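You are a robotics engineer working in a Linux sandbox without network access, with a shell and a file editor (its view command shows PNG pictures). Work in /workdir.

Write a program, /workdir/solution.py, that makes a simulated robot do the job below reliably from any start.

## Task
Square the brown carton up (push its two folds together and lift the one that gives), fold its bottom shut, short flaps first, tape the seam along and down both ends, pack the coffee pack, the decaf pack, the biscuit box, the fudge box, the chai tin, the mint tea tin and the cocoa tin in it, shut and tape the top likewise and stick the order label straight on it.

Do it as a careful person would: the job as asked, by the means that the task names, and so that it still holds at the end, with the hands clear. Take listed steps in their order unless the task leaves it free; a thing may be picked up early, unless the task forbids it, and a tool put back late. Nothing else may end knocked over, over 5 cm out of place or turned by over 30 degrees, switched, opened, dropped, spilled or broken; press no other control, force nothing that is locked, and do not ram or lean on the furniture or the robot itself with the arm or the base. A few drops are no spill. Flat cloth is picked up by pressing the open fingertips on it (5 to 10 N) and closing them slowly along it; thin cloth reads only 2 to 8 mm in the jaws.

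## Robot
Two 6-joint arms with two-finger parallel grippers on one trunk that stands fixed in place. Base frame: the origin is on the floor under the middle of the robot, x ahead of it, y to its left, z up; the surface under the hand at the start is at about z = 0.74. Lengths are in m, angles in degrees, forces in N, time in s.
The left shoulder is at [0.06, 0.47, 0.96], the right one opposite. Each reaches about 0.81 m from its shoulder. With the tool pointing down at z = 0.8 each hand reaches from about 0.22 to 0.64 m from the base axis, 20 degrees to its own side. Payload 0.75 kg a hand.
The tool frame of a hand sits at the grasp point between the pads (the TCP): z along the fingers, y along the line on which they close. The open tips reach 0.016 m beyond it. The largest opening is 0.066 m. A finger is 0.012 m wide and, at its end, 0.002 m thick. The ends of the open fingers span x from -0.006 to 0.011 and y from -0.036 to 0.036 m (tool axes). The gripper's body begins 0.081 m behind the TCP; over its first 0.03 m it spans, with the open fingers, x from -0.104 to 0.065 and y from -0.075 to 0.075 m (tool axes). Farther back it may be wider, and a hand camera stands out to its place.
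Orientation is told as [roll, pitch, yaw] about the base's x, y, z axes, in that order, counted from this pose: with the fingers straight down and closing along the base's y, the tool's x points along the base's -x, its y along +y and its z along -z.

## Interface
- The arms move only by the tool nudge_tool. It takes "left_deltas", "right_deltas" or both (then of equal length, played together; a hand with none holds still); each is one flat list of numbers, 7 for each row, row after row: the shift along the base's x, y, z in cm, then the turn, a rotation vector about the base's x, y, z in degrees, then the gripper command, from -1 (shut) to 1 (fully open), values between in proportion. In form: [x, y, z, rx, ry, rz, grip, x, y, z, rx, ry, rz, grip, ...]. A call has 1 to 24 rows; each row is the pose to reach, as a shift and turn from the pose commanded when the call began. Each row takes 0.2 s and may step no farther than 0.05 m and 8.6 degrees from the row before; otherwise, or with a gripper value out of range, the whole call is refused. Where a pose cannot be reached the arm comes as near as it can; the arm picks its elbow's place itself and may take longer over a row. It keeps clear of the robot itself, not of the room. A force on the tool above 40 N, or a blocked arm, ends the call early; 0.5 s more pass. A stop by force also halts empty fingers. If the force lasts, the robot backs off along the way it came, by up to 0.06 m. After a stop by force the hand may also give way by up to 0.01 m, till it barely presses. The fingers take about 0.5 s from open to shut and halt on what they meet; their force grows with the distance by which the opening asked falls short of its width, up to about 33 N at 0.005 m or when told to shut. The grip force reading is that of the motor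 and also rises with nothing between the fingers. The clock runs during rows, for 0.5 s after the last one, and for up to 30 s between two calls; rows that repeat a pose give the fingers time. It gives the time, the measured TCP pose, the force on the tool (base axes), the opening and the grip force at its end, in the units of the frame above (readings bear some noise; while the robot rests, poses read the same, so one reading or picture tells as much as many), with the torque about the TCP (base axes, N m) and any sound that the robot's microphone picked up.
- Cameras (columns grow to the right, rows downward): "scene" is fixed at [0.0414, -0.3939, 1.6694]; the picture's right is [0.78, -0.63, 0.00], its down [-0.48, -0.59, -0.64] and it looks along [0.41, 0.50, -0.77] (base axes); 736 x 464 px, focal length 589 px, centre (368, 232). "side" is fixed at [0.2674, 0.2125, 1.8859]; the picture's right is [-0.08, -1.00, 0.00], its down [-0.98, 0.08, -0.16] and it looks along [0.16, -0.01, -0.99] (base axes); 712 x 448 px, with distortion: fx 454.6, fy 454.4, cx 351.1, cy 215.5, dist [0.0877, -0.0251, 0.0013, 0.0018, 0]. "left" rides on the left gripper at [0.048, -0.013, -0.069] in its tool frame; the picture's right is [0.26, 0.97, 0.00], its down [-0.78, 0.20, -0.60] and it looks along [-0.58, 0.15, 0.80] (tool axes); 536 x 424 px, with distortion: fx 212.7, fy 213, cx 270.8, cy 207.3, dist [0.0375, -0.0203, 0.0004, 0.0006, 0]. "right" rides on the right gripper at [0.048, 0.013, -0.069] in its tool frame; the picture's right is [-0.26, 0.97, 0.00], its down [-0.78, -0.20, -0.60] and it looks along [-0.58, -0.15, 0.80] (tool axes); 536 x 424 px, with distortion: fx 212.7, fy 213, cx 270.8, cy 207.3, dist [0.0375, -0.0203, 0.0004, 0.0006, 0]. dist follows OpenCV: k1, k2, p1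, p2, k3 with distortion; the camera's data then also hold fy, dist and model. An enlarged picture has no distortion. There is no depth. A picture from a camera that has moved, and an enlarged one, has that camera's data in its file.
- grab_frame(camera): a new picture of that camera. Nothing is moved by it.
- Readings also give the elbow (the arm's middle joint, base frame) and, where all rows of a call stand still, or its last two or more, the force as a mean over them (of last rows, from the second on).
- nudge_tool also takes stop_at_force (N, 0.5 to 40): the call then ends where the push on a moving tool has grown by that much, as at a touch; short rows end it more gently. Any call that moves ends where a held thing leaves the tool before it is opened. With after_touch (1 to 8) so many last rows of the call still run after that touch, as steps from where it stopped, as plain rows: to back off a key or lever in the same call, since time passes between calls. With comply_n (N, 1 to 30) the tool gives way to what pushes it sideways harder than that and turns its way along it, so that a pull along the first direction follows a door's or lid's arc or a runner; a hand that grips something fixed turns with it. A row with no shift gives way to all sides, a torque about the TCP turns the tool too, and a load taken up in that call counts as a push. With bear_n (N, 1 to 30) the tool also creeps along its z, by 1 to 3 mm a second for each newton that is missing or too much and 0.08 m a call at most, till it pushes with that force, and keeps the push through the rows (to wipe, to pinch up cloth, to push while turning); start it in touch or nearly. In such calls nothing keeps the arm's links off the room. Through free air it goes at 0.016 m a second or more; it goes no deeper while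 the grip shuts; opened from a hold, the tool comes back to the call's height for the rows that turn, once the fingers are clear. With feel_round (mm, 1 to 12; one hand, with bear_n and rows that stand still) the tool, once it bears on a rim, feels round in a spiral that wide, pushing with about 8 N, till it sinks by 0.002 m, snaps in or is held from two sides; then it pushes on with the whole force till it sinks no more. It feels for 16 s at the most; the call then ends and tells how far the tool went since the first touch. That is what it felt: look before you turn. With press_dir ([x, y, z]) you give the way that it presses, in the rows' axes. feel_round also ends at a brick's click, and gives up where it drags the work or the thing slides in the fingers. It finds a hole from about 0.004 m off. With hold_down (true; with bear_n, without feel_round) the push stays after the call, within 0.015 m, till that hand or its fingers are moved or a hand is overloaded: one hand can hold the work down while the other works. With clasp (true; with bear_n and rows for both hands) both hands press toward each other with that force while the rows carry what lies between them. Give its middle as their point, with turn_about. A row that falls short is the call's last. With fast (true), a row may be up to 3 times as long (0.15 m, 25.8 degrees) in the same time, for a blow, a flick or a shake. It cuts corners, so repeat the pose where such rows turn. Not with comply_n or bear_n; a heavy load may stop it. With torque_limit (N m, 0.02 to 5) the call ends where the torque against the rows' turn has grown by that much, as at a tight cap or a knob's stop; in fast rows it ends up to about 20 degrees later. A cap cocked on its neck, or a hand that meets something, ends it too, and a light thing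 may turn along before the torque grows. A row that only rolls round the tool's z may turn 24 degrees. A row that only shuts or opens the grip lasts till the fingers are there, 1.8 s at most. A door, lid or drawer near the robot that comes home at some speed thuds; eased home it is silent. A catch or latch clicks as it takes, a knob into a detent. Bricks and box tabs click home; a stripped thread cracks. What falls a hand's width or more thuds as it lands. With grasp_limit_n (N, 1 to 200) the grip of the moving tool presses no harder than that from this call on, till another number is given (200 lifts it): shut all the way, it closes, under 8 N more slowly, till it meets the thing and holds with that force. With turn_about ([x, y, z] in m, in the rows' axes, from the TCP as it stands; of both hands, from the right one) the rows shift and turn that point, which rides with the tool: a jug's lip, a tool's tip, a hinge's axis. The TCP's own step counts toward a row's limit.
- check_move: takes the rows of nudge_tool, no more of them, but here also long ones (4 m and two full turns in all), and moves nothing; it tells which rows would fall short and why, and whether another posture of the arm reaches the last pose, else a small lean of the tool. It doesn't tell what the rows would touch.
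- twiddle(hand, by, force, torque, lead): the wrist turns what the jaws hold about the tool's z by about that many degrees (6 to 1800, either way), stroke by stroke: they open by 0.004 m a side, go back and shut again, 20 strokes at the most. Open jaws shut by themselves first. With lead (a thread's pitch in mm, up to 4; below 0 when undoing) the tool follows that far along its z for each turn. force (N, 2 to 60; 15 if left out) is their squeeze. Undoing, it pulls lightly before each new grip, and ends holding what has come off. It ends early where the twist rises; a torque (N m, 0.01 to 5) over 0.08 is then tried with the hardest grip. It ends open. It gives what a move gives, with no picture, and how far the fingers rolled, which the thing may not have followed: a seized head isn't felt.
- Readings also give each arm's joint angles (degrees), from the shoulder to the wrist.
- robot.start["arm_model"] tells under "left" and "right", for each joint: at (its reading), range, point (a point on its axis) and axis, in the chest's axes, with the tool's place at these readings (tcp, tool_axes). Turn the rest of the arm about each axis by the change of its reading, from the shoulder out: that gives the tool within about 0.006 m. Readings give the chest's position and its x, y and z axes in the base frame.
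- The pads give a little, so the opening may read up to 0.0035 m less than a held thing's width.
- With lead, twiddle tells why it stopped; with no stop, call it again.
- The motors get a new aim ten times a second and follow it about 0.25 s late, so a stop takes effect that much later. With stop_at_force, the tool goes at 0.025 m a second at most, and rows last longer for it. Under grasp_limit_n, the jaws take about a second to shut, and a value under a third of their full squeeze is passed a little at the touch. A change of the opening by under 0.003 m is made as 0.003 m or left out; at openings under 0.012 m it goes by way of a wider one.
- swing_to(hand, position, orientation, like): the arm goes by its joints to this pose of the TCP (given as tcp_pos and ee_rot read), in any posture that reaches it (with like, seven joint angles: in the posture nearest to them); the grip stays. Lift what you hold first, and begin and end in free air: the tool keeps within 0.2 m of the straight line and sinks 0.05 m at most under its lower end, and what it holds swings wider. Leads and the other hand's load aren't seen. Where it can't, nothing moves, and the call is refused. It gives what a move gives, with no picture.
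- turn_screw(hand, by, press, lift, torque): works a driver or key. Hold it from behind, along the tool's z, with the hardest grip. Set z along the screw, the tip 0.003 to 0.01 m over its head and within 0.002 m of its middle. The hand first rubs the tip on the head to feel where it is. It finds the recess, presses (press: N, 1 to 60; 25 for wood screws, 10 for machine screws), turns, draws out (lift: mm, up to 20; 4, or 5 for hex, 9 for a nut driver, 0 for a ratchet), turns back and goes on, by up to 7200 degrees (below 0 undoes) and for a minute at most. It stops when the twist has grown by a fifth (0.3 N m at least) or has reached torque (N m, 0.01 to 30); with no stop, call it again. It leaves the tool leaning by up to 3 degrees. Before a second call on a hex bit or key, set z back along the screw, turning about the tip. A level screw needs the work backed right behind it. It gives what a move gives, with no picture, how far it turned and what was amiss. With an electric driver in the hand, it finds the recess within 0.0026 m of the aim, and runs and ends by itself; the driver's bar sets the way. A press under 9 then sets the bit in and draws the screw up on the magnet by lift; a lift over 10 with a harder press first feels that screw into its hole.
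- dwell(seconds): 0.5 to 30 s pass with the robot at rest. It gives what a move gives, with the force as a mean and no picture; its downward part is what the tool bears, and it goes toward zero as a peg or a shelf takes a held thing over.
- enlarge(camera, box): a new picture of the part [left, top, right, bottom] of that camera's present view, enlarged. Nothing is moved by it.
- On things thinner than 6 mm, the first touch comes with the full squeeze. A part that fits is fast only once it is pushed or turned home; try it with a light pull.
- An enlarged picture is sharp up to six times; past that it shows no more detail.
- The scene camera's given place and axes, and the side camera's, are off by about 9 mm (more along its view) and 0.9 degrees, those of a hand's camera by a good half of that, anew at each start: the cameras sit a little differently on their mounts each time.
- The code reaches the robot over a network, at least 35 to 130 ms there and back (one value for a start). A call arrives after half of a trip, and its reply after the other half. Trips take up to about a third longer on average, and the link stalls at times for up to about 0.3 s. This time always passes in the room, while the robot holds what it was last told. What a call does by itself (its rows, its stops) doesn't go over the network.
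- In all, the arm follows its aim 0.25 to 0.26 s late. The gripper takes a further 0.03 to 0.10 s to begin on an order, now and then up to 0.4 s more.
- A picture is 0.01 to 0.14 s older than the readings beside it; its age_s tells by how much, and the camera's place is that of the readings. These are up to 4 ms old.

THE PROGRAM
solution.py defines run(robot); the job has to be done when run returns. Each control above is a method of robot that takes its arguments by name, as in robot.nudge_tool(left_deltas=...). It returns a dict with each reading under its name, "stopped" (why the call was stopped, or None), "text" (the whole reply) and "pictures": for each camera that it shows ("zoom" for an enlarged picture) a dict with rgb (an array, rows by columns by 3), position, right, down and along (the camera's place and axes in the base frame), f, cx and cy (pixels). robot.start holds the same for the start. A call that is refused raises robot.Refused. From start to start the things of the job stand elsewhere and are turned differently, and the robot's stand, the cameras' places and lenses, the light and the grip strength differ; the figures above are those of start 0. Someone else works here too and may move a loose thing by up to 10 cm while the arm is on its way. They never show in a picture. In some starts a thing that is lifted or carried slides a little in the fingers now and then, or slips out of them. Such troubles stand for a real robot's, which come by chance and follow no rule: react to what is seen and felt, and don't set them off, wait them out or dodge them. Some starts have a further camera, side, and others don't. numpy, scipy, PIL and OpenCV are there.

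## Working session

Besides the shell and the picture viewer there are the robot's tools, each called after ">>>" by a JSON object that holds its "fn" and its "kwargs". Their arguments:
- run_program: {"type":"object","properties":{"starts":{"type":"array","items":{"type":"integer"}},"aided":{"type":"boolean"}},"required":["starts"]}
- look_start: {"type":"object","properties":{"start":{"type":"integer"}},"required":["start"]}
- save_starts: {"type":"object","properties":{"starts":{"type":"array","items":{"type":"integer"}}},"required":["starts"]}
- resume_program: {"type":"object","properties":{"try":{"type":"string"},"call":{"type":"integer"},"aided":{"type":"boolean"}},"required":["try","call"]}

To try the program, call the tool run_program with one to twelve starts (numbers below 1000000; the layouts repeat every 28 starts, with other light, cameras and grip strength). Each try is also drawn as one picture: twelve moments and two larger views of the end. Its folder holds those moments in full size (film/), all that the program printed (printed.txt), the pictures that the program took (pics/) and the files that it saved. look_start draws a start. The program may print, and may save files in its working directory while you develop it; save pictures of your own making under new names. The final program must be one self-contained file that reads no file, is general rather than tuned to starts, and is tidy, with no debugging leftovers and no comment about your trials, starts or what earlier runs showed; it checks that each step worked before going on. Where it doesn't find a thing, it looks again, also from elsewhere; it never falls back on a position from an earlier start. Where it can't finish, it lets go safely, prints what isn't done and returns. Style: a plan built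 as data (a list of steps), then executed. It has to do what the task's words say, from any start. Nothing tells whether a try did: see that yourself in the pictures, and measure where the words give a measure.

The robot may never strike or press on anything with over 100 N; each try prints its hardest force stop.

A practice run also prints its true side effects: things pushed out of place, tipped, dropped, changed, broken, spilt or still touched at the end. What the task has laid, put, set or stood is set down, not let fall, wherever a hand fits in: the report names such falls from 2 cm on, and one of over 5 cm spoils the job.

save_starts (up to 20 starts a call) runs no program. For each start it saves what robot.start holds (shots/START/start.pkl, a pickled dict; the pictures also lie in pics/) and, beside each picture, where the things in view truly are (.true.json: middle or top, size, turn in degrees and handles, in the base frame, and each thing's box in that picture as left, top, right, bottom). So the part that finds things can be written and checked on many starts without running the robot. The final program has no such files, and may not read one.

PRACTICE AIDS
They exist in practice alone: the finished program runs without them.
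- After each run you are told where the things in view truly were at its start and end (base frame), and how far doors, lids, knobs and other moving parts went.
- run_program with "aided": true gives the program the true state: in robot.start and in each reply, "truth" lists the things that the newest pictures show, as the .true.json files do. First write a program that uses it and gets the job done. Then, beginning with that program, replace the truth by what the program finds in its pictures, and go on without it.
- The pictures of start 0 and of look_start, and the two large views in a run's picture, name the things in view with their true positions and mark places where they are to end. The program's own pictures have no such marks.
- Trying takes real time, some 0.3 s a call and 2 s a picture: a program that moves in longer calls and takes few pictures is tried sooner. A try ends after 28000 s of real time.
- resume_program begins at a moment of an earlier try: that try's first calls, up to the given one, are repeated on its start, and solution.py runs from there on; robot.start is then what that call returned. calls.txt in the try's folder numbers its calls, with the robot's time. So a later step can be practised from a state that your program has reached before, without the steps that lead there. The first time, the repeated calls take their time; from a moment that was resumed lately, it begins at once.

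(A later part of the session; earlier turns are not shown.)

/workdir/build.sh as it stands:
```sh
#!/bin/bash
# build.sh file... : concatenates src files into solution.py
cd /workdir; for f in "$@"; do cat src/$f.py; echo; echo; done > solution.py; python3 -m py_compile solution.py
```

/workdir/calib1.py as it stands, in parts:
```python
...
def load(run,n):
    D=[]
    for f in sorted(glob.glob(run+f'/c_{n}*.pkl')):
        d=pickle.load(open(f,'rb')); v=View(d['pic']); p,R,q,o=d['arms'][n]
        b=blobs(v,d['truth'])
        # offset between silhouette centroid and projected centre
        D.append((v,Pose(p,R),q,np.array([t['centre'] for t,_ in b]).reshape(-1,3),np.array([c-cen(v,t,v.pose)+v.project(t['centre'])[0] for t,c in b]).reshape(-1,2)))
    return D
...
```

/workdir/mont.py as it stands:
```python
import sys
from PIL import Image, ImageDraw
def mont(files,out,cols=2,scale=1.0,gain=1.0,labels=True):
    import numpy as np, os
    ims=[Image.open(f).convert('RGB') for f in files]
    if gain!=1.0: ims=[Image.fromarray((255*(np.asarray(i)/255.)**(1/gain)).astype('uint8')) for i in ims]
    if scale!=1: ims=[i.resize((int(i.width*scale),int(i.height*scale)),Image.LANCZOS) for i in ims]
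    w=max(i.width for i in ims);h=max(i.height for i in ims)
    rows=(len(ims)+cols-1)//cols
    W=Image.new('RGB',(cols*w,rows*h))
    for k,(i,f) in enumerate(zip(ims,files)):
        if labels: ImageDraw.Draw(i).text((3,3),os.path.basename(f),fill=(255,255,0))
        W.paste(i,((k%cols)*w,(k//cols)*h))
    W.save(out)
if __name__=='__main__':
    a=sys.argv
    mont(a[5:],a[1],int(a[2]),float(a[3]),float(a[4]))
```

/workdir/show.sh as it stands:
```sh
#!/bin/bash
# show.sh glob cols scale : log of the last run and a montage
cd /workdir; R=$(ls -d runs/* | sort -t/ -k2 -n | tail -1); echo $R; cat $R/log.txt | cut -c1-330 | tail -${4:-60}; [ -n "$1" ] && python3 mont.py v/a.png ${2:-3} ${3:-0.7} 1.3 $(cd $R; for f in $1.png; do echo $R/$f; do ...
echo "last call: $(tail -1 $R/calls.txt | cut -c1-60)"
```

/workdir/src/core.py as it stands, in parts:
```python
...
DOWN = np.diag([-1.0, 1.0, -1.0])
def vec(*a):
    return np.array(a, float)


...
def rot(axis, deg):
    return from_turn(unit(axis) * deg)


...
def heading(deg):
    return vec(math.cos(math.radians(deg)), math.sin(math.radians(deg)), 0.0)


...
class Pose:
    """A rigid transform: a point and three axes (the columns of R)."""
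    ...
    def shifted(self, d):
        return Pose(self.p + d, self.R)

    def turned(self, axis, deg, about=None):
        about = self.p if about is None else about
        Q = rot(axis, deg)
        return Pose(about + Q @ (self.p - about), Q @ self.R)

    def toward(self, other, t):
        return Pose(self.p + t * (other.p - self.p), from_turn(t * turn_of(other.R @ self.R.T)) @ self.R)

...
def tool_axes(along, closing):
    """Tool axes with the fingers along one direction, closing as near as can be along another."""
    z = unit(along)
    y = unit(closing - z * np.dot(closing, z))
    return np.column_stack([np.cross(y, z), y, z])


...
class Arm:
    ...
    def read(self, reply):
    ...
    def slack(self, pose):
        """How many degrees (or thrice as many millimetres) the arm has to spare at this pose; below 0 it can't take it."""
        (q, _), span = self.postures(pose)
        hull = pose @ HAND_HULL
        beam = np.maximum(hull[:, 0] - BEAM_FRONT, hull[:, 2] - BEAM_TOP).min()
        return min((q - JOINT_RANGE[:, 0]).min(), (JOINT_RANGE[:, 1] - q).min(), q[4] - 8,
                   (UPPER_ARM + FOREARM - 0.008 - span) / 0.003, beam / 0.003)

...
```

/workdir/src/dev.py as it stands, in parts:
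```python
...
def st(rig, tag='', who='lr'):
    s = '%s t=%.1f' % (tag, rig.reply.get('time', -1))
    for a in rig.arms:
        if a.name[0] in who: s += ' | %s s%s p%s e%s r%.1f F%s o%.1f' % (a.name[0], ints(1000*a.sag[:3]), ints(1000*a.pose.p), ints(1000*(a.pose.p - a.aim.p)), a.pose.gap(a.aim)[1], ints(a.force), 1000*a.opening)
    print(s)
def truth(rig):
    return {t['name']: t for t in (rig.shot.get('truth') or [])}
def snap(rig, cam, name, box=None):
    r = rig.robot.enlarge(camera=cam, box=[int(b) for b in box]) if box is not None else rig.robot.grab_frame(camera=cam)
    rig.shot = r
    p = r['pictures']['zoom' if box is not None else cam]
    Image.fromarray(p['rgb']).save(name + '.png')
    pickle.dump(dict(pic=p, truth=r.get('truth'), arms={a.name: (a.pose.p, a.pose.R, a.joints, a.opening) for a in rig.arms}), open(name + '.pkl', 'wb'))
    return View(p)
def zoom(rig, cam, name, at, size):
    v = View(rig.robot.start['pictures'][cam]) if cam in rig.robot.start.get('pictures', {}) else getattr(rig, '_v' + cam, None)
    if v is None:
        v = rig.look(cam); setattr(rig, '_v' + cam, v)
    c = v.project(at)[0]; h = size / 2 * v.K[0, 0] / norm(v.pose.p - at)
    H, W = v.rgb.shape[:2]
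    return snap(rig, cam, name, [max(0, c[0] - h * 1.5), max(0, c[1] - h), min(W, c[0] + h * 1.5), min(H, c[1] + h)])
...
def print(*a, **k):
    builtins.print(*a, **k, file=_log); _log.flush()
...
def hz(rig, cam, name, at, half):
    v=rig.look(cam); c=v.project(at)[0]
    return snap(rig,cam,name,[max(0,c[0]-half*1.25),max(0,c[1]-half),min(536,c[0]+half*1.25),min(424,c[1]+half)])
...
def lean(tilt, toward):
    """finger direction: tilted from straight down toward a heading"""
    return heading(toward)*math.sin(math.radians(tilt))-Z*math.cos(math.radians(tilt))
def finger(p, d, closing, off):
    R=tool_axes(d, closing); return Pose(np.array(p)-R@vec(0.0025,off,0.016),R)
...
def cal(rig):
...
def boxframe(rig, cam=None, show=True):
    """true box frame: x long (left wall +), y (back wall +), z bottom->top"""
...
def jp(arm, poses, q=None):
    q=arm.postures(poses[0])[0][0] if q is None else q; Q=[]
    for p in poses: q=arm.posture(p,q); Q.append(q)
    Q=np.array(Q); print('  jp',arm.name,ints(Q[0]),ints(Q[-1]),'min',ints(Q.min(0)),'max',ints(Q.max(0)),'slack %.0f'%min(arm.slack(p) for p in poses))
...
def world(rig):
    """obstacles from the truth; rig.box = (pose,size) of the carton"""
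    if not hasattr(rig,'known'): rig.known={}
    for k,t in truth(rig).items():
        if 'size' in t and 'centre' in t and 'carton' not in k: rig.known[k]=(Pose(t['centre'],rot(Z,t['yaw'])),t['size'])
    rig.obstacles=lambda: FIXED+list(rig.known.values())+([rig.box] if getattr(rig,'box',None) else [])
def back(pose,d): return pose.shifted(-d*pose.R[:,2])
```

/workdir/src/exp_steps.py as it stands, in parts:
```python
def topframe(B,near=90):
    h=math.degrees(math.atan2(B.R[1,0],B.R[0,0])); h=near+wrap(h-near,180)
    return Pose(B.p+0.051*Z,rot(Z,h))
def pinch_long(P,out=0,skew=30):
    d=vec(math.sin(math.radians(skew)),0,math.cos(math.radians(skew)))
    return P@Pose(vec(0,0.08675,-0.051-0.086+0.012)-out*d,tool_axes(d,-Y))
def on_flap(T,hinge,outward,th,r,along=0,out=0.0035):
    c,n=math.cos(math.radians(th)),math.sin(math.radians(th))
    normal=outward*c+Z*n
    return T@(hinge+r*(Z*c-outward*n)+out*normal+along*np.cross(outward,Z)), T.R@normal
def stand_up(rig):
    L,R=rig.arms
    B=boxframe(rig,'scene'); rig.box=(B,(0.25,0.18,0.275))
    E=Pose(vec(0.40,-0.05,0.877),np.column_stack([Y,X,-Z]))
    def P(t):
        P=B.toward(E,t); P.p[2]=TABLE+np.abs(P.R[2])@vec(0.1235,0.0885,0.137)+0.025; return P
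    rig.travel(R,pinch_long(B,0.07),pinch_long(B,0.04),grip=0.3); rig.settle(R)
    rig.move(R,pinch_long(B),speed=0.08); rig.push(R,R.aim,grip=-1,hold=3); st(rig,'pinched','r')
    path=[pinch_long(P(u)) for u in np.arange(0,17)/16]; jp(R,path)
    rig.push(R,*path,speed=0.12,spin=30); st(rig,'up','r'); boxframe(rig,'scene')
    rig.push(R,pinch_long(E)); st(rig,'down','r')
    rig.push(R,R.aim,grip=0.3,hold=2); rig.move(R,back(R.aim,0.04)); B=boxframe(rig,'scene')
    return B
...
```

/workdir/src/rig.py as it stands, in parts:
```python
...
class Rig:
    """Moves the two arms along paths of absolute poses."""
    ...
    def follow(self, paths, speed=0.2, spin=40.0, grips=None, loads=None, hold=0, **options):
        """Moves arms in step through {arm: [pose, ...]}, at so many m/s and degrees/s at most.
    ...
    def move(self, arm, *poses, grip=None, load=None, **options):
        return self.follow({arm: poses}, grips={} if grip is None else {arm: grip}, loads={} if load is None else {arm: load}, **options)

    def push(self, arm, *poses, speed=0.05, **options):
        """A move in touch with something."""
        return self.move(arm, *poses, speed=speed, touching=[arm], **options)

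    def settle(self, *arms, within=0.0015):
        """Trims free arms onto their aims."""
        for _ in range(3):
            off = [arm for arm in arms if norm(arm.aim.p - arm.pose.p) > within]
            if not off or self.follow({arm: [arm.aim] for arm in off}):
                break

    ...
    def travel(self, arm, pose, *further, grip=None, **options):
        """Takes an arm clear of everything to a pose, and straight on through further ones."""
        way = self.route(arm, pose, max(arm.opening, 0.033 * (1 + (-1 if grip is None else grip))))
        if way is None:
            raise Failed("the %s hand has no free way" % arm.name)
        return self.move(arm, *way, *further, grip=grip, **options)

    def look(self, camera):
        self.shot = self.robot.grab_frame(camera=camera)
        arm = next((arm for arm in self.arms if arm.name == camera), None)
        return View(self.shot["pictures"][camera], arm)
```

>>> {"fn": "resume_program", "kwargs": {"try": "049_start4", "call": 27, "aided": true}}

```text
start 4: the program ran to its end; ended at 88 s after 31 calls; force stops 0; side effects: tp carton is still touched; tp carton front bottom is still touched; picture: runs/064_start4/film.png
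truly, at the start (base frame, m): brown carton middle [0.4, -0.085, 0.742], turned -90.0 degrees; coffee pack middle [0.304, 0.172, 0.757], turned -114.0 degrees; brown carton inside top [0.355, -0.085, 0.828], turned -90.0 degrees; decaf pack middle [0.42, 0.333, 0.757], turned 74.0 degrees; biscuit box middle [0.461, 0.151, 0.755], turned 24.0 degrees; fudge box middle [0.603, -0.041, 0.754], turned -148.0 degrees; chai tin middle [0.575, 0.096, 0.758], turned 164.0 degrees; mint tea tin middle [0.5, 0.245, 0.758], turned 106.0 degrees; cocoa tin middle [0.618, 0.211, 0.758], turned 14.0 degrees; order label middle [0.645, -0.47, 0.815], turned -90.0 degrees; brown carton left bottom flap middle [0.31, -0.05, 0.749], turned to 0.0 degrees (shut 90.0, open 0.0); brown carton front bottom flap middle [0.306, -0.085, 0.742], turned to 0.0 degrees (shut 90.0, open 0.0); brown carton left wall middle [0.4, -0.05, 0.749], turned to 2.0 degrees (shut 90.0, open 0.0); brown carton back bottom flap middle [0.306, -0.255, 0.752], turned to 0.0 degrees (shut 90.0, open 0.0); brown carton back wall middle [0.4, -0.255, 0.752], turned to 178.0 degrees (shut 90.0, open 0.0); brown carton left top flap middle [0.49, -0.05, 0.749], turned to 0.0 degrees (shut 90.0, open 0.0)
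truly, at the end (base frame, m): brown carton middle [0.356, 0.029, 0.899], turned 174.0 degrees; coffee pack middle [0.304, 0.172, 0.757], turned -114.0 degrees; brown carton inside top [0.353, -0.028, 0.82], turned 174.0 degrees; decaf pack middle [0.42, 0.333, 0.757], turned 74.0 degrees; biscuit box middle [0.463, 0.167, 0.755], turned 9.0 degrees; fudge box middle [0.603, -0.041, 0.754], turned -148.0 degrees; chai tin middle [0.589, 0.144, 0.758], turned 161.0 degrees; mint tea tin middle [0.5, 0.245, 0.758], turned 106.0 degrees; cocoa tin middle [0.618, 0.211, 0.758], turned 14.0 degrees; order label middle [0.645, -0.47, 0.815], turned -90.0 degrees; brown carton left bottom flap middle [0.519, -0.088, 0.852], turned to -3.5 degrees (shut 90.0, open 0.0); brown carton front bottom flap middle [0.346, -0.063, 0.915], turned to -1.6 degrees (shut 90.0, open 0.0); brown carton front top flap middle [0.366, 0.122, 0.885], turned to -1.1 degrees (shut 90.0, open 0.0); brown carton left wall middle [0.527, 0.0, 0.837], turned to 125.1 degrees (shut 90.0, open 0.0); brown carton back bottom flap middle [0.446, -0.094, 0.783], turned to 8.1 degrees (shut 90.0, open 0.0); brown carton left top flap middle [0.538, 0.088, 0.823], turned to -1.1 degrees (shut 90.0, open 0.0)
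truly, parts that move: brown carton left bottom flap turns from 90 (shut) to 0 (open) degrees: 0 at the start, -17.1 to 0 on the way, -3.5 at the end; brown carton front bottom flap turns from 90 (shut) to 0 (open) degrees: 0 at the start, -1.7 to 11.5 on the way, -1.6 at the end; brown carton left wall turns from 90 (shut) to 0 (open) degrees: 2 at the start, 2 to 135 on the way, 125.1 at the end; brown carton back bottom flap turns from 90 (shut) to 0 (open) degrees: 0 at the start, -3.5 to 27 on the way, 8.1 at the end; brown carton back wall turns from 90 (shut) to 0 (open) degrees: 178 at the start, 45 to 178 on the way, 45 at the end; brown carton left top flap turns from 90 (shut) to 0 (open) degrees: 0 at the start, -5.7 to 0 on the way, -1.1 at the end; brown carton right wall turns from 90 (shut) to 0 (open) degrees: 91.9 at the start, 91.9 to 92 on the way, 92 at the end; brown carton right bottom flap turns from 90 (shut) to 0 (open) degrees: 0 at the start, 0 to 0 on the way, 0 at the end
```

```bash
cd /workdir; ./show.sh 'a?' 2 0.7
```

```text
runs/064_start4
    B(399,-101,829) hd89.6 up(100,-1,0) phi91.9 res0.6 backB=0 backT=0 rightB=0 rightT=0
pinched t=52.1 | r s(-1,2,-2) p(273,-97,915) e(0,3,0) r0.5 F(-1,1,2) o2.6
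  jp right (81,21,137,-123,78,70) (36,40,41,26,82,-55) min (36,-3,41,-123,28,-58) max (81,40,137,26,82,70) slack 4
up t=56.9 | r s(-1,2,-2) p(487,-48,1018) e(0,2,-9) r1.8 F(-11,-8,-5) o2.5
    B(400,-47,885) hd89.7 up(4,2,-100) phi89.2 res0.5 backB=-3 leftB=0 leftT=0 rightB=0
down t=58.4 | r s(-1,2,-2) p(483,-44,1007) e(-3,6,5) r2.9 F(10,8,10) o2.5
    B(396,-43,876) hd90.5 up(0,0,-100) phi88.1 res0.7 backB=0 leftB=0 leftT=0 rightB=0
[-0.91 -0.01 -0.42]
  jp left (39,12,102,40,28,3) (57,37,71,-27,59,72) min (39,12,71,-27,28,3) max (57,37,102,40,59,72) slack 21
[-0.91 -0.01 -0.42]
  jp right (25,4,111,55,37,-23) (48,24,93,-22,49,61) min (25,4,93,-22,33,-23) max (48,24,111,55,49,61) slack 25
40 t=71.6 | l s(1,1,1) p(431,52,984) e(-3,-2,2) r0.5 F(-7,12,6) o0.0 | r s(3,1,4) p(442,-151,977) e(7,-11,-4) r1.4 F(-5,-13,1) o2.9
    B(417,-16,895) hd12.6 up(-12,55,-82) phi101.6 res0.6 backB=12 frontB=0 frontT=0 rightB=0
90 t=73.5 | l s(1,1,1) p(425,25,938) e(-9,-3,-4) r1.3 F(-7,8,5) o0.0 | r s(3,1,4) p(450,-136,936) e(16,-22,-6) r4.6 F(-1,-9,1) o4.0
    B(414,-17,866) hd-1.0 up(1,79,-62) phi133.4 res0.6 backB=27 frontB=0 frontT=-2 leftB=-17
120 t=74.9 | l s(1,1,1) p(437,35,919) e(4,4,5) r0.2 F(-5,5,9) o0.0 | r s(3,1,4) p(450,-140,911) e(16,-22,-3) r4.5 F(-3,-8,2) o5.9
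    B(414,-13,855) hd-1.5 up(2,86,-52) phi135.0 res0.8 backB=24 frontB=4 frontT=-3 leftB=-16
150 t=76.7 | l s(1,1,1) p(442,54,901) e(9,6,9) r0.9 F(-4,3,9) o0.0 | r s(3,1,4) p(446,-151,893) e(11,-16,0) r3.0 F(-3,-3,2) o5.9
    B(412,-16,848) hd-2.9 up(4,89,-46) phi135.0 res0.6 backB=18 frontB=12 frontT=-3 leftB=-11 leftT=-6
held t=85.9 | l s(1,1,1) p(442,54,901) e(9,6,8) r0.8 F(-4,2,10) o0.0 | r s(3,1,4) p(446,-151,893) e(11,-16,0) r3.1 F(-3,-4,2) o5.9
  >> t=88.1 stopped in row 4 (right hand): the held thing left the tool; the commanded pose is now the measured one
STOP t=88.1 | l s(1,1,1) p(439,40,920) e(0,0,0) r0.0 F(-4,6,-1) o0.0 | r s(3,1,4) p(440,-125,923) e(0,0,0) r0.0 F(-3,-4,0) o0.0
    box ([0.356, 0.029, 0.899], 174.0, 171) backB=8.1 frontB=-1.6 frontT=-1.1 leftB=-3.5 leftT=-1.1 leftW=125.1
last call: 58 88.3 s grab_frame
```

View /workdir/v/a.png

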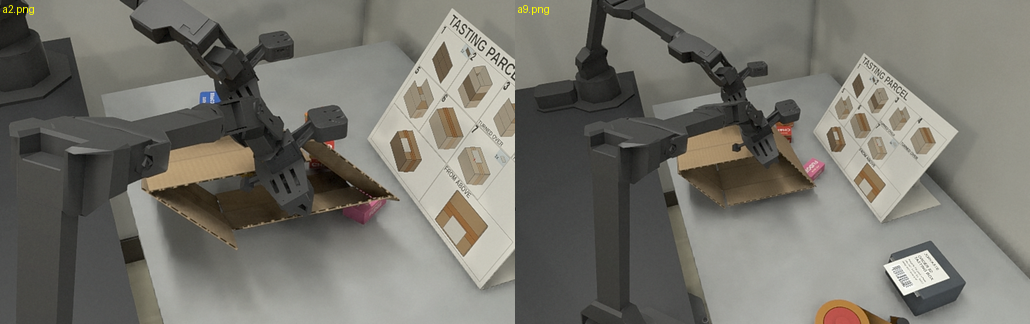

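```bash
cd /workdir; sed -i 's/rig.move(R,back(R.aim,0.04)); B=boxframe/rig.move(R,back(R.aim,0.07)); B=boxframe/; s/return P@Pose(vec(0,0.08675,-0.051-0.086+0.012)/return P@Pose(vec(-0.025,0.08675,-0.051-0.086+0.012)/; s/E=Pose(vec(0.40,-0.05,0.877)/E=Pose(vec(0.39,-0.05,0.877)/' src/exp_steps.py; ./build.sh core see calib rig dev exp_steps exp
```

```text
(no output)
```

>>> {"fn": "resume_program", "kwargs": {"try": "049_start4", "call": 27, "aided": true}}

```text
start 4: the program ran to its end; ended at 111 s after 40 calls; force stops 0; side effects: none; picture: runs/065_start4/film.png
truly, at the start (base frame, m): brown carton middle [0.4, -0.085, 0.742], turned -90.0 degrees; coffee pack middle [0.304, 0.172, 0.757], turned -114.0 degrees; brown carton inside top [0.355, -0.085, 0.828], turned -90.0 degrees; decaf pack middle [0.42, 0.333, 0.757], turned 74.0 degrees; biscuit box middle [0.461, 0.151, 0.755], turned 24.0 degrees; fudge box middle [0.603, -0.041, 0.754], turned -148.0 degrees; chai tin middle [0.575, 0.096, 0.758], turned 164.0 degrees; mint tea tin middle [0.5, 0.245, 0.758], turned 106.0 degrees; cocoa tin middle [0.618, 0.211, 0.758], turned 14.0 degrees; order label middle [0.645, -0.47, 0.815], turned -90.0 degrees; brown carton left bottom flap middle [0.31, -0.05, 0.749], turned to 0.0 degrees (shut 90.0, open 0.0); brown carton front bottom flap middle [0.306, -0.085, 0.742], turned to 0.0 degrees (shut 90.0, open 0.0); brown carton left wall middle [0.4, -0.05, 0.749], turned to 2.0 degrees (shut 90.0, open 0.0); brown carton back bottom flap middle [0.306, -0.255, 0.752], turned to 0.0 degrees (shut 90.0, open 0.0); brown carton back wall middle [0.4, -0.255, 0.752], turned to 178.0 degrees (shut 90.0, open 0.0); brown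 carton left top flap middle [0.49, -0.05, 0.749], turned to 0.0 degrees (shut 90.0, open 0.0)
truly, at the end (base frame, m): brown carton middle [0.302, -0.044, 0.876], turned -90.0 degrees; coffee pack middle [0.304, 0.172, 0.757], turned -114.0 degrees; brown carton inside top [0.389, -0.045, 0.921], turned -90.0 degrees; decaf pack middle [0.42, 0.333, 0.757], turned 74.0 degrees; biscuit box middle [0.461, 0.151, 0.755], turned 24.0 degrees; fudge box middle [0.603, -0.041, 0.754], turned -148.0 degrees; chai tin middle [0.575, 0.096, 0.758], turned 164.0 degrees; mint tea tin middle [0.5, 0.245, 0.758], turned 106.0 degrees; cocoa tin middle [0.618, 0.211, 0.758], turned 14.0 degrees; order label middle [0.645, -0.47, 0.815], turned -90.0 degrees; brown carton back bottom flap middle [0.476, -0.048, 0.97], turned to -0.4 degrees (shut 90.0, open 0.0); brown carton right bottom flap middle [0.39, -0.125, 0.921], turned to 92.7 degrees (shut 90.0, open 0.0); brown carton left bottom flap middle [0.388, 0.032, 0.921], turned to 93.5 degrees (shut 90.0, open 0.0); brown carton front bottom flap middle [0.302, -0.044, 0.97], turned to 0.0 degrees (shut 90.0, open 0.0); brown carton right wall middle [0.389, -0.168, 0.876], turned to 88.8 degrees (shut 90.0, open 0.0); brown carton left wall middle [0.389, 0.076, 0.876], turned to 88.8 degrees (shut 90.0, open 0.0)
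truly, parts that move: brown carton left bottom flap turns from 90 (shut) to 0 (open) degrees: 0 at the start, 0 to 153.9 on the way, 93.5 at the end; brown carton front bottom flap turns from 90 (shut) to 0 (open) degrees: 0 at the start, 0 to 0 on the way, 0 at the end; brown carton left wall turns from 90 (shut) to 0 (open) degrees: 2 at the start, 2 to 91.9 on the way, 88.8 at the end; brown carton back bottom flap turns from 90 (shut) to 0 (open) degrees: 0 at the start, -2.5 to 1.5 on the way, -0.4 at the end; brown carton back wall turns from 90 (shut) to 0 (open) degrees: 178 at the start, 88.1 to 178 on the way, 91.2 at the end; brown carton left top flap turns from 90 (shut) to 0 (open) degrees: 0 at the start, 0 to 0 on the way, -0 at the end; brown carton right wall turns from 90 (shut) to 0 (open) degrees: 91.9 at the start, 88.7 to 91.9 on the way, 88.8 at the end; brown carton right bottom flap turns from 90 (shut) to 0 (open) degrees: 0 at the start, 0 to 152.7 on the way, 92.7 at the end
```

```bash
cd /workdir; ./show.sh 'a?' 2 0.7
```

```text
runs/065_start4
    B(399,-101,829) hd89.6 up(100,-1,0) phi91.9 res0.6 backB=0 backT=0 rightB=0 rightT=0
pinched t=50.0 | r s(-1,1,-3) p(275,-121,915) e(1,4,0) r0.4 F(0,-1,4) o2.5
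  jp right (80,19,142,-125,79,73) (34,33,54,27,77,-59) min (34,-8,54,-125,27,-60) max (80,33,142,27,79,73) slack 5
up t=54.7 | r s(-1,1,-3) p(480,-76,1019) e(3,-1,-8) r1.8 F(-9,-6,-4) o2.5
    B(393,-50,888) hd89.3 up(3,1,-100) phi89.1 res0.5 backB=-2 leftB=0 leftT=0 rightB=0
down t=56.1 | r s(-1,1,-3) p(480,-73,1006) e(3,2,4) r2.6 F(8,4,10) o2.5
    B(392,-48,876) hd89.5 up(0,0,-100) phi88.8 res0.6 backB=0 leftB=0 leftT=0 rightB=0
[-0.91  0.01 -0.42]
  jp left (40,12,101,40,28,3) (57,37,71,-26,59,71) min (40,12,71,-26,28,3) max (57,37,101,40,59,71) slack 22
[-0.91  0.01 -0.42]
  jp right (25,3,114,56,36,-22) (48,23,95,-23,49,62) min (25,3,95,-23,32,-22) max (48,23,114,56,49,62) slack 24
40 t=70.1 | l s(2,0,1) p(434,49,978) e(2,0,-3) r0.3 F(-4,10,1) o0.0 | r s(0,0,2) p(430,-149,978) e(0,-3,-3) r0.3 F(-4,-8,1) o0.0
    B(390,-46,876) hd89.5 up(0,0,-100) phi88.7 res0.3 backB=0 leftB=42 rightB=42
90 t=71.9 | l s(2,0,1) p(434,27,935) e(3,5,-6) r0.8 F(-3,6,3) o0.0 | r s(0,0,2) p(431,-128,935) e(2,-8,-6) r1.0 F(-5,-6,4) o0.0
    B(391,-46,876) hd89.5 up(0,0,-100) phi88.7 res0.3 backB=0 leftB=98 rightB=101
120 t=73.6 | l s(2,0,1) p(436,34,909) e(6,8,-6) r1.3 F(-4,6,3) o0.0 | r s(0,0,2) p(431,-133,909) e(2,-10,-5) r1.1 F(-5,-3,3) o0.0
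    B(393,-46,876) hd89.5 up(0,0,-100) phi88.7 res0.3 backB=0 leftB=131 rightB=133
150 t=75.1 | l s(2,0,1) p(437,47,894) e(6,4,1) r0.7 F(-4,1,4) o0.0 | r s(0,0,2) p(431,-144,896) e(2,-4,3) r0.7 F(-4,1,7) o0.0
    B(392,-47,876) hd89.8 up(0,0,-100) phi88.8 res0.7 leftB=154 rightB=153 rightT=0
held t=84.4 | l s(2,0,1) p(437,47,894) e(7,4,1) r0.9 F(-3,0,5) o0.0 | r s(0,0,2) p(431,-144,896) e(2,-4,3) r1.0 F(-2,3,8) o0.0
105 t=86.0 | l s(2,0,1) p(432,26,921) e(1,4,-7) r1.5 F(7,-9,0) o0.0 | r s(0,0,2) p(428,-123,922) e(-1,-4,-5) r1.1 F(6,7,-1) o0.0
    B(389,-46,876) hd90.0 up(0,0,-100) phi88.8 res0.5 backB=0 leftB=115 rightB=115
75 t=87.2 | l s(2,0,1) p(434,29,952) e(3,3,-3) r0.6 F(6,-7,0) o0.0 | r s(0,0,2) p(431,-126,953) e(1,-3,-2) r0.6 F(6,6,-1) o0.0
    B(389,-46,876) hd90.0 up(0,0,-100) phi88.8 res0.3 backB=0 leftB=94 rightB=93
    B(389,-46,876) hd90.0 up(0,0,-100) phi88.8 res0.3 backB=0 frontB=0 leftB=94 rightB=93
    B(389,-46,876) hd90.0 up(0,0,-100) phi88.8 res0.3 backB=0 frontB=0 leftB=94 rightB=93
    B(389,-46,876) hd90.0 up(0,0,-100) phi88.8 res0.3 backB=0 frontB=0 leftB=94 rightB=93
last call: 67 111.0 s grab_frame
```

View /workdir/v/a.png

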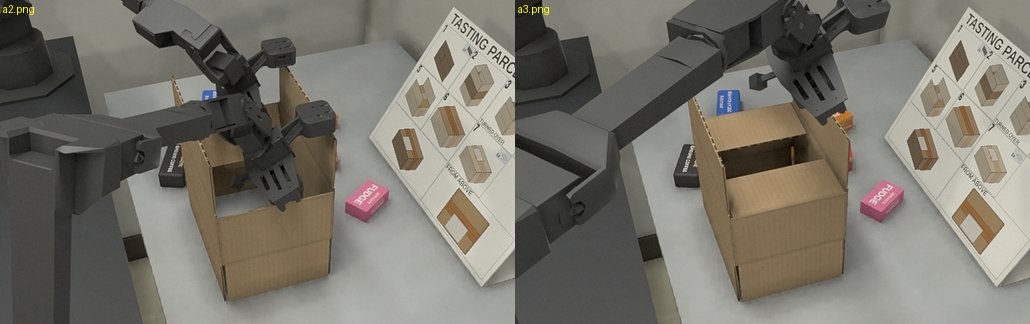

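```bash
cd /workdir; cat >> src/exp_steps.py <<'EOF'
def yaw_box(rig,B,to,at):
    L,R=rig.arms
    T=topframe(B); h=math.degrees(math.atan2(T.R[1,0],T.R[0,0]))
    E=T.turned(Z,to-h); E.p=vec(*at,T.p[2])
    path=[T.toward(E,t).shifted(0.02*Z) for t in np.linspace(0,1,6)]
    grasp=lambda P,out,g: P@Pose(vec(0,0.08675,0.074+out),tool_axes(-Z,Y*g))
    g=max((1,-1),key=lambda g: min(R.slack(grasp(P,0,g)) for P in path))
    rig.travel(R,grasp(T,0.07,g),grasp(T,0.04,g),grip=0.3); rig.settle(R)
    rig.move(R,grasp(T,0,g),speed=0.08); rig.push(R,R.aim,grip=-1,hold=3); st(rig,'pinched','r')
    rig.push(R,*[grasp(P,0,g) for P in path+[E]],speed=0.1,spin=40); st(rig,'turned','r')
    rig.push(R,R.aim,grip=0.3,hold=2); rig.move(R,back(R.aim,0.07)); B=boxframe(rig,'scene'); rig.box=(B,(0.25,0.18,0.275))
    return B
def long_flaps(rig,B,N=7):
    L,R=rig.arms
    T=topframe(B,0); h=math.degrees(math.atan2(T.R[1,0],T.R[0,0]))
    def hand(a,th,out=0.0035,r=0.066):
        s=a.side; p,n=on_flap(T,s*0.08675*Y,s*Y,th,r,-0.05 if s>0 else 0,out)
        if s>0: return finger(p,lean(45,h-45),SL*heading(h+45),-SL*0.033),n
        return finger(p,lean(45,h+75),SR*heading(h-15),0),n
    SL,SR=-1,1
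    for a in rig.arms: print(np.round(hand(a,0)[0].R[:,0],2)); jp(a,[hand(a,t)[0] for t in range(0,91,10)])
    for a,g in ((R,-1),(L,1)): rig.travel(a,hand(a,0,0.035)[0],hand(a,0,0.012)[0],grip=g)
    rig.settle(L,R)
    def fold(ths,**o): rig.follow({a:[hand(a,t)[0] for t in ths] for a in rig.arms},loads={a:[-N*min(1,t/30)*hand(a,t)[1] for t in ths] for a in rig.arms},speed=0.06,touching=rig.arms,**o); st(rig,str(ths[-1])); boxframe(rig,'scene')
    fold([0,10,20]); zoom(rig,'scene','a0',B.p+0.03*Z,0.5); fold([30,40,50]); zoom(rig,'scene','a1',B.p+0.03*Z,0.5); fold([60,70,80,90]); zoom(rig,'scene','a2',B.p+0.03*Z,0.5)
EOF
sed -i 's/SL,SR=-1,1/SL,SR=1,-1/' src/exp_steps.py
cat > src/exp.py <<'EOF'
START=4
def experiment(robot):
    rig = Rig(robot); L, R = rig.arms; cal(rig); rig.look('scene'); world(rig)
    B=boxframe(rig,'scene'); rig.box=(B,(0.25,0.18,0.275))
    rig.travel(L,Pose(vec(0.3,0.3,1.0),DOWN))
    B=yaw_box(rig,B,165,(0.42,-0.06))
    long_flaps(rig,B)
    zoom(rig,'scene','a3',vec(0.48,-0.5,0.76),0.3)
EOF
./build.sh core see calib rig dev exp_steps exp
```

```text
(no output)
```

>>> {"fn": "resume_program", "kwargs": {"try": "065_start4", "call": 67, "aided": true}}

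```text
start 4: the program ran to its end; ended at 143 s after 25 calls; force stops 0; side effects: tp carton back bottom is still touched; tp carton front bottom is still touched; picture: runs/066_start4/film.png
truly, at the start (base frame, m): brown carton middle [0.4, -0.085, 0.742], turned -90.0 degrees; coffee pack middle [0.304, 0.172, 0.757], turned -114.0 degrees; brown carton inside top [0.355, -0.085, 0.828], turned -90.0 degrees; decaf pack middle [0.42, 0.333, 0.757], turned 74.0 degrees; biscuit box middle [0.461, 0.151, 0.755], turned 24.0 degrees; fudge box middle [0.603, -0.041, 0.754], turned -148.0 degrees; chai tin middle [0.575, 0.096, 0.758], turned 164.0 degrees; mint tea tin middle [0.5, 0.245, 0.758], turned 106.0 degrees; cocoa tin middle [0.618, 0.211, 0.758], turned 14.0 degrees; order label middle [0.645, -0.47, 0.815], turned -90.0 degrees; brown carton left bottom flap middle [0.31, -0.05, 0.749], turned to 0.0 degrees (shut 90.0, open 0.0); brown carton front bottom flap middle [0.306, -0.085, 0.742], turned to 0.0 degrees (shut 90.0, open 0.0); brown carton left wall middle [0.4, -0.05, 0.749], turned to 2.0 degrees (shut 90.0, open 0.0); brown carton back bottom flap middle [0.306, -0.255, 0.752], turned to 0.0 degrees (shut 90.0, open 0.0); brown carton back wall middle [0.4, -0.255, 0.752], turned to 178.0 degrees (shut 90.0, open 0.0); brown carton left top flap middle [0.49, -0.05, 0.749], turned to 0.0 degrees (shut 90.0, open 0.0)
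truly, at the end (base frame, m): brown carton middle [0.44, -0.084, 0.876], turned 16.0 degrees; coffee pack middle [0.304, 0.172, 0.757], turned -114.0 degrees; brown carton inside top [0.417, -0.001, 0.921], turned 16.0 degrees; decaf pack middle [0.42, 0.333, 0.757], turned 74.0 degrees; biscuit box middle [0.461, 0.151, 0.755], turned 24.0 degrees; fudge box middle [0.603, -0.041, 0.754], turned -149.0 degrees; chai tin middle [0.575, 0.096, 0.758], turned 164.0 degrees; mint tea tin middle [0.5, 0.245, 0.758], turned 106.0 degrees; cocoa tin middle [0.618, 0.211, 0.758], turned 14.0 degrees; order label middle [0.645, -0.47, 0.815], turned -90.0 degrees; brown carton front bottom flap middle [0.439, -0.08, 0.97], turned to 5.7 degrees (shut 90.0, open 0.0); brown carton back bottom flap middle [0.406, 0.042, 0.927], turned to 90.4 degrees (shut 90.0, open 0.0); brown carton left bottom flap middle [0.342, -0.022, 0.921], turned to 93.0 degrees (shut 90.0, open 0.0); brown carton right bottom flap middle [0.493, 0.021, 0.921], turned to 92.9 degrees (shut 90.0, open 0.0); brown carton back wall middle [0.395, 0.083, 0.876], turned to 90.6 degrees (shut 90.0, open 0.0); brown carton left wall middle [0.3, -0.034, 0.876], turned to 89.4 degrees (shut 90.0, open 0.0)
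truly, parts that move: brown carton left bottom flap turns from 90 (shut) to 0 (open) degrees: 0 at the start, 0 to 153.7 on the way, 93 at the end; brown carton front bottom flap turns from 90 (shut) to 0 (open) degrees: 0 at the start, -0.5 to 14.6 on the way, 5.7 at the end; brown carton left wall turns from 90 (shut) to 0 (open) degrees: 2 at the start, 2 to 91.9 on the way, 89.4 at the end; brown carton back bottom flap turns from 90 (shut) to 0 (open) degrees: 0 at the start, -2.5 to 90.4 on the way, 90.4 at the end; brown carton back wall turns from 90 (shut) to 0 (open) degrees: 178 at the start, 88.1 to 178 on the way, 90.6 at the end; brown carton left top flap turns from 90 (shut) to 0 (open) degrees: 0 at the start, 0 to 0 on the way, -0 at the end; brown carton right wall turns from 90 (shut) to 0 (open) degrees: 91.9 at the start, 88.9 to 91.9 on the way, 88.9 at the end; brown carton right bottom flap turns from 90 (shut) to 0 (open) degrees: 0 at the start, 0 to 152.9 on the way, 92.9 at the end
```

```bash
cd /workdir; ./show.sh 'a?' 2 0.7
```

```text
runs/066_start4
    B(389,-46,876) hd89.5 up(0,0,-100) phi89.0 res0.5 backB=-1 frontB=0 leftB=93 rightB=93
pinched t=121.5 | r s(1,1,1) p(301,-46,1001) e(-1,-1,0) r0.3 F(0,0,0) o2.3
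turned t=124.5 | r s(1,1,1) p(397,-147,1005) e(0,-3,4) r1.9 F(0,0,3) o2.3
    B(418,-68,876) hd164.6 up(0,0,-100) phi88.9 res0.3 backB=-1 frontB=0 leftB=93 rightB=92
[-0.35  0.61 -0.71]
  jp left (46,13,95,19,29,-25) (54,24,91,12,20,-14) min (46,13,90,11,20,-25) max (54,24,95,19,29,-13) slack 13
[-0.36 -0.61 -0.71]
  jp right (34,-4,116,38,31,-52) (41,12,110,43,20,-53) min (34,-4,109,35,20,-53) max (41,12,116,43,31,-46) slack 11
20 t=138.4 | l s(1,0,-3) p(416,38,1005) e(4,4,2) r0.6 F(-4,10,3) o65.1 | r s(1,4,-2) p(399,-145,1001) e(4,-3,-2) r0.8 F(-5,-10,1) o0.0
    B(431,-61,876) hd173.4 up(0,0,-100) phi87.7 res0.6 backB=17 frontB=14 leftB=93 rightB=92
50 t=140.2 | l s(1,0,-3) p(401,10,979) e(-4,4,-6) r1.8 F(-4,11,3) o65.3 | r s(1,4,-2) p(414,-124,981) e(10,-10,-4) r2.0 F(-3,-10,3) o0.0
    B(424,-28,876) hd-169.1 up(0,0,-100) phi87.7 res0.5 backB=62 frontB=13 leftB=93 rightB=92
90 t=142.2 | l s(1,0,-3) p(399,-5,945) e(-1,6,1) r0.8 F(-2,5,13) o65.7 | r s(1,4,-2) p(416,-103,954) e(7,-7,11) r4.2 F(-6,-11,21) o0.0
    B(418,-1,876) hd-164.3 up(0,0,-100) phi89.4 res0.5 backB=90 frontB=6 leftB=93 rightB=93
last call: 92 142.8 s enlarge
```

View /workdir/v/a.png

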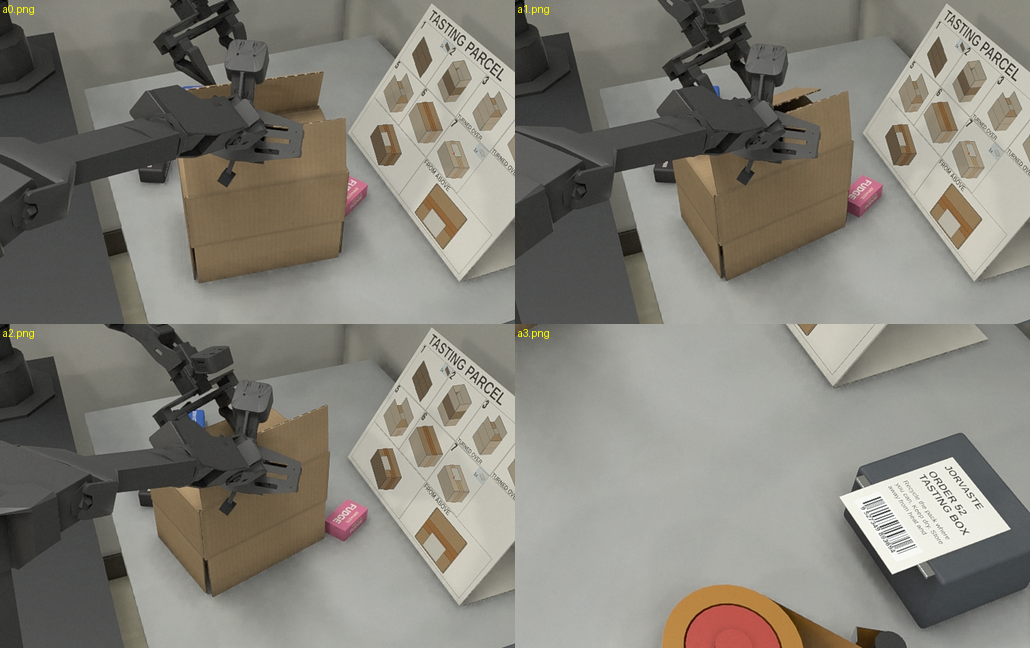

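```bash
cd /workdir; grep -n "" runs/066_start4/calls.txt | sed -n '74,82p' | cut -c1-80; sed -i 's/th,r,-0.05 if s>0 else 0,out)/th,r,0,out)/' src/exp_steps.py
cat > src/exp.py <<'EOF'
START=4
def experiment(robot):
    rig = Rig(robot); L, R = rig.arms; cal(rig); rig.look('scene'); world(rig)
    B=boxframe(rig,'scene'); rig.box=(B,(0.25,0.18,0.275))
    long_flaps(rig,B,6)
EOF
./build.sh core see calib rig dev exp_steps exp
```

```text
74:74 124.5 s nudge_tool
75:75 126.0 s nudge_tool
76:76 127.0 s nudge_tool
77:77 127.1 s grab_frame
78:78 131.5 s nudge_tool
79:79 134.6 s nudge_tool
80:80 135.4 s nudge_tool
81:81 136.3 s nudge_tool
82:82 137.1 s nudge_tool
```

>>> {"fn": "resume_program", "kwargs": {"try": "066_start4", "call": 77, "aided": true}}

```text
start 4: the program ran to its end; ended at 143 s after 16 calls; force stops 0; side effects: tp carton back bottom is still touched; tp carton front bottom is still touched; picture: runs/067_start4/film.png
truly, at the start (base frame, m): brown carton middle [0.4, -0.085, 0.742], turned -90.0 degrees; coffee pack middle [0.304, 0.172, 0.757], turned -114.0 degrees; brown carton inside top [0.355, -0.085, 0.828], turned -90.0 degrees; decaf pack middle [0.42, 0.333, 0.757], turned 74.0 degrees; biscuit box middle [0.461, 0.151, 0.755], turned 24.0 degrees; fudge box middle [0.603, -0.041, 0.754], turned -148.0 degrees; chai tin middle [0.575, 0.096, 0.758], turned 164.0 degrees; mint tea tin middle [0.5, 0.245, 0.758], turned 106.0 degrees; cocoa tin middle [0.618, 0.211, 0.758], turned 14.0 degrees; order label middle [0.645, -0.47, 0.815], turned -90.0 degrees; brown carton left bottom flap middle [0.31, -0.05, 0.749], turned to 0.0 degrees (shut 90.0, open 0.0); brown carton front bottom flap middle [0.306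, -0.085, 0.742], turned to 0.0 degrees (shut 90.0, open 0.0); brown carton left wall middle [0.4, -0.05, 0.749], turned to 2.0 degrees (shut 90.0, open 0.0); brown carton back bottom flap middle [0.306, -0.255, 0.752], turned to 0.0 degrees (shut 90.0, open 0.0); brown carton back wall middle [0.4, -0.255, 0.752], turned to 178.0 degrees (shut 90.0, open 0.0); brown carton left top flap middle [0.49, -0.05, 0.749], turned to 0.0 degrees (shut 90.0, open 0.0)
truly, at the end (base frame, m): brown carton middle [0.395, -0.147, 0.876], turned -15.0 degrees; coffee pack middle [0.304, 0.172, 0.757], turned -114.0 degrees; brown carton inside top [0.418, -0.063, 0.921], turned -15.0 degrees; decaf pack middle [0.42, 0.333, 0.757], turned 74.0 degrees; biscuit box middle [0.461, 0.151, 0.755], turned 24.0 degrees; fudge box middle [0.603, -0.041, 0.754], turned -148.0 degrees; chai tin middle [0.575, 0.096, 0.758], turned 164.0 degrees; mint tea tin middle [0.5, 0.245, 0.758], turned 106.0 degrees; cocoa tin middle [0.618, 0.211, 0.758], turned 14.0 degrees; order label middle [0.645, -0.47, 0.815], turned -90.0 degrees; brown carton front bottom flap middle [0.406, -0.105, 0.927], turned to 90.4 degrees (shut 90.0, open 0.0); brown carton back bottom flap middle [0.433, -0.022, 0.928], turned to 89.4 degrees (shut 90.0, open 0.0); brown carton back wall middle [0.444, 0.02, 0.876], turned to 91.2 degrees (shut 90.0, open 0.0); brown carton right bottom flap middle [0.496, -0.084, 0.921], turned to 92.4 degrees (shut 90.0, open 0.0); brown carton left bottom flap middle [0.344, -0.044, 0.921], turned to 93.0 degrees (shut 90.0, open 0.0); brown carton right wall middle [0.537, -0.096, 0.876], turned to 88.8 degrees (shut 90.0, open 0.0)
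truly, parts that move: brown carton left bottom flap turns from 90 (shut) to 0 (open) degrees: 0 at the start, 0 to 93.3 on the way, 93 at the end; brown carton front bottom flap turns from 90 (shut) to 0 (open) degrees: 0 at the start, -0.5 to 90.4 on the way, 90.4 at the end; brown carton left wall turns from 90 (shut) to 0 (open) degrees: 2 at the start, 2 to 89 on the way, 88.9 at the end; brown carton back bottom flap turns from 90 (shut) to 0 (open) degrees: 0 at the start, -0.7 to 89.4 on the way, 89.4 at the end; brown carton back wall turns from 90 (shut) to 0 (open) degrees: 178 at the start, 91 to 178 on the way, 91.2 at the end; brown carton left top flap turns from 90 (shut) to 0 (open) degrees: 0 at the start, 0 to 0 on the way, 0 at the end; brown carton right bottom flap turns from 90 (shut) to 0 (open) degrees: 92.8 at the start, 92.4 to 92.8 on the way, 92.4 at the end; brown carton right wall turns from 90 (shut) to 0 (open) degrees: 89 at the start, 88.8 to 89 on the way, 88.8 at the end
```

```bash
cd /workdir; ./show.sh 'a?' 3 0.6
```

```text
runs/067_start4
    B(418,-68,876) hd164.6 up(0,0,-100) phi88.9 res0.3 backB=-1 frontB=0 leftB=93 rightB=92
[-0.35  0.61 -0.71]
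  jp left (43,21,83,20,34,-27) (51,31,78,15,26,-18) min (43,21,77,14,26,-27) max (51,31,83,20,34,-17) slack 19
[-0.36 -0.61 -0.71]
  jp right (34,-4,116,38,31,-52) (41,12,110,43,20,-53) min (34,-4,109,35,20,-53) max (41,12,116,43,31,-46) slack 11
20 t=139.1 | l s(1,1,9) p(463,28,1006) e(3,7,2) r0.4 F(-4,11,2) o65.1 | r s(1,0,1) p(402,-147,1001) e(7,-5,-2) r1.0 F(-6,-9,0) o0.0
    B(419,-66,876) hd164.6 up(0,0,-100) phi88.8 res0.4 backB=16 frontB=18 leftB=93 rightB=92
50 t=140.9 | l s(1,1,9) p(455,0,988) e(2,7,3) r1.0 F(-1,7,6) o65.1 | r s(1,0,1) p(409,-118,984) e(5,-4,-1) r1.1 F(-5,-9,4) o0.0
    B(419,-64,876) hd164.6 up(0,0,-100) phi88.8 res0.4 backB=46 frontB=47 leftB=93 rightB=92
90 t=142.9 | l s(1,1,9) p(451,-17,947) e(3,7,3) r0.6 F(2,-1,9) o65.4 | r s(1,0,1) p(412,-98,947) e(4,-1,4) r0.6 F(2,0,11) o0.0
    B(420,-64,876) hd164.6 up(0,0,-100) phi88.8 res0.4 backB=89 frontB=90 leftB=93 rightB=92
last call: 93 143.2 s enlarge
```

View /workdir/v/a.png

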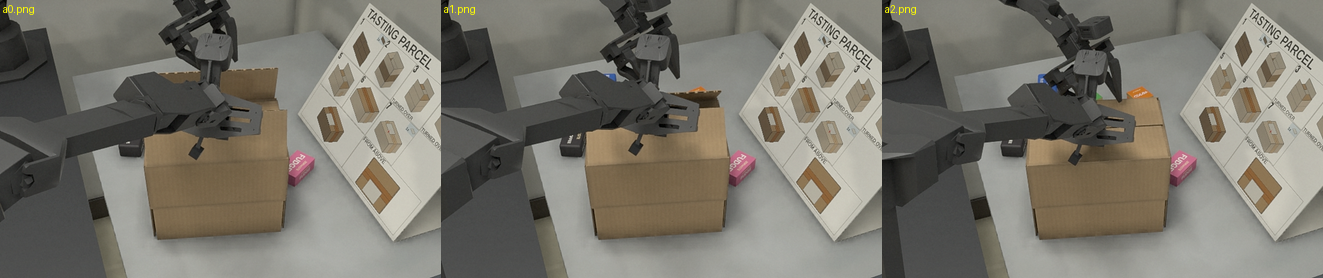

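```bash
cd /workdir; cat >> src/exp_steps.py <<'EOF'
def hd(P): return math.degrees(math.atan2(P.R[1,0],P.R[0,0]))
def straddle_seam(T,x,y=0):
    h=hd(T); return finger(T@vec(x,y,0.0055),lean(45,h-45),heading(h+45),0)
def hand_over(rig,B):
    L,R=rig.arms; T=topframe(B,0)
    rig.push(L,straddle_seam(T,-0.035,0.043),straddle_seam(T,-0.045,0.0),load=[-7*Z,-12*Z],speed=0.04); st(rig,'slid'); boxframe(rig,'scene')
    rig.push(L,L.aim,load=-18*Z)
    rig.move(R,R.aim.shifted(0.03*Z),back(R.aim,0.1).shifted(0.05*Z)); st(rig,'let go'); boxframe(rig,'scene')
EOF
cat > src/exp.py <<'EOF'
START=4
def experiment(robot):
    rig = Rig(robot); L, R = rig.arms; cal(rig); rig.look('scene'); world(rig)
    B=boxframe(rig,'scene'); rig.box=(B,(0.25,0.18,0.11))
    for a in rig.arms: a.sent=Pose(a.told.p,a.told.R)
    hand_over(rig,B); zoom(rig,'scene','a0',B.p+0.03*Z,0.4)
    rig.travel(R,Pose(vec(0.42,-0.5,0.93),DOWN),grip=1); v=snap(rig,'right','a1'); g=[t for k,t in truth(rig).items() if 'gun' in k]; print(g)
    G=Pose(g[0]['centre'],rot(Z,g[0]['yaw']))
    rig.travel(R,Pose(G@vec(0.1,-0.02,0.1),DOWN)); hz(rig,'right','a2',G@vec(0.11,-0.03,0),100)
    rig.travel(R,Pose(G@vec(0.1,-0.10,0.07),rot(Z,90)@rot(Y,-15)@DOWN)); hz(rig,'right','a3',G@vec(0.11,-0.03,0),110)
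    boxframe(rig,'scene')
EOF
./build.sh core see calib rig dev exp_steps exp
```

```text
(no output)
```

```bash
cd /workdir; mkdir -p states; cat >> src/dev.py <<'EOF'
import os
_play=Rig.play
def _play2(self,*a,**k):
    r=_play(self,*a,**k)
    d={x.name:dict(q=x.joints,aim=(x.aim.p,x.aim.R),sent=(x.sent.p,x.sent.R),sag=x.sag,sense=x.sense,load=x.load,grip=x.grip,carried=x.carried) for x in self.arms}
    d['keep']=KEEP
    pickle.dump(d,open('/workdir/states/%s_%07.1f.pkl'%(os.getpid(),self.reply['time']),'wb'))
    return r
Rig.play=_play2; KEEP={}
def restore(rig):
    import glob
    t=rig.robot.start['time']; best=None
    for f in sorted(glob.glob('/workdir/states/*.pkl'),key=os.path.getmtime):
        if -0.2<t-float(f.split('_')[-1][:-4])<12:
            d=pickle.load(open(f,'rb')); e=sum(np.abs(d[a.name]['q']-a.joints).sum() for a in rig.arms)+0.02*(t-float(f.split('_')[-1][:-4]))
            if best is None or e<=best[0]: best=(e,d)
    if best is None or best[0]>1.5: print('no state',best and best[0]); return
    for a in rig.arms:
        s=best[1][a.name]; a.aim,a.sent,a.sag,a.sense,a.load,a.grip,a.carried=Pose(*s['aim']),Pose(*s['sent']),s['sag'],s['sense'],s['load'],s['grip'],s['carried']
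    KEEP.update(best[1]['keep'])
def begin(robot):
    rig=Rig(robot); cal(rig); restore(rig); rig.look('scene'); world(rig); return rig,rig.left,rig.right
EOF
python3 - <<'EOF'
s=open('/workdir/src/exp.py').read()
s=s.replace("rig = Rig(robot); L, R = rig.arms; cal(rig); rig.look('scene'); world(rig)","rig,L,R=begin(robot)").replace("rig.box=(B,(0.25,0.18,0.11))\n    for a in rig.arms: a.sent=Pose(a.told.p,a.told.R)","rig.box=(B,(0.25,0.18,0.275)); long_flaps(rig,B,7); B=boxframe(rig,'scene'); rig.box=(B.shifted(-0.043*Z),(0.25,0.18,0.19))")
open('/workdir/src/exp.py','w').write(s)
s=open('/workdir/src/exp_steps.py').read()
s=s.replace("fold([0,10,20]); zoom(rig,'scene','a0',B.p+0.03*Z,0.5); fold([30,40,50]); zoom(rig,'scene','a1',B.p+0.03*Z,0.5); fold([60,70,80,90]); zoom(rig,'scene','a2',B.p+0.03*Z,0.5)","fold(list(range(0,91,10)))")
open('/workdir/src/exp_steps.py','w').write(s)
EOF
./build.sh core see calib rig dev exp_steps exp
```

```text
(no output)
```

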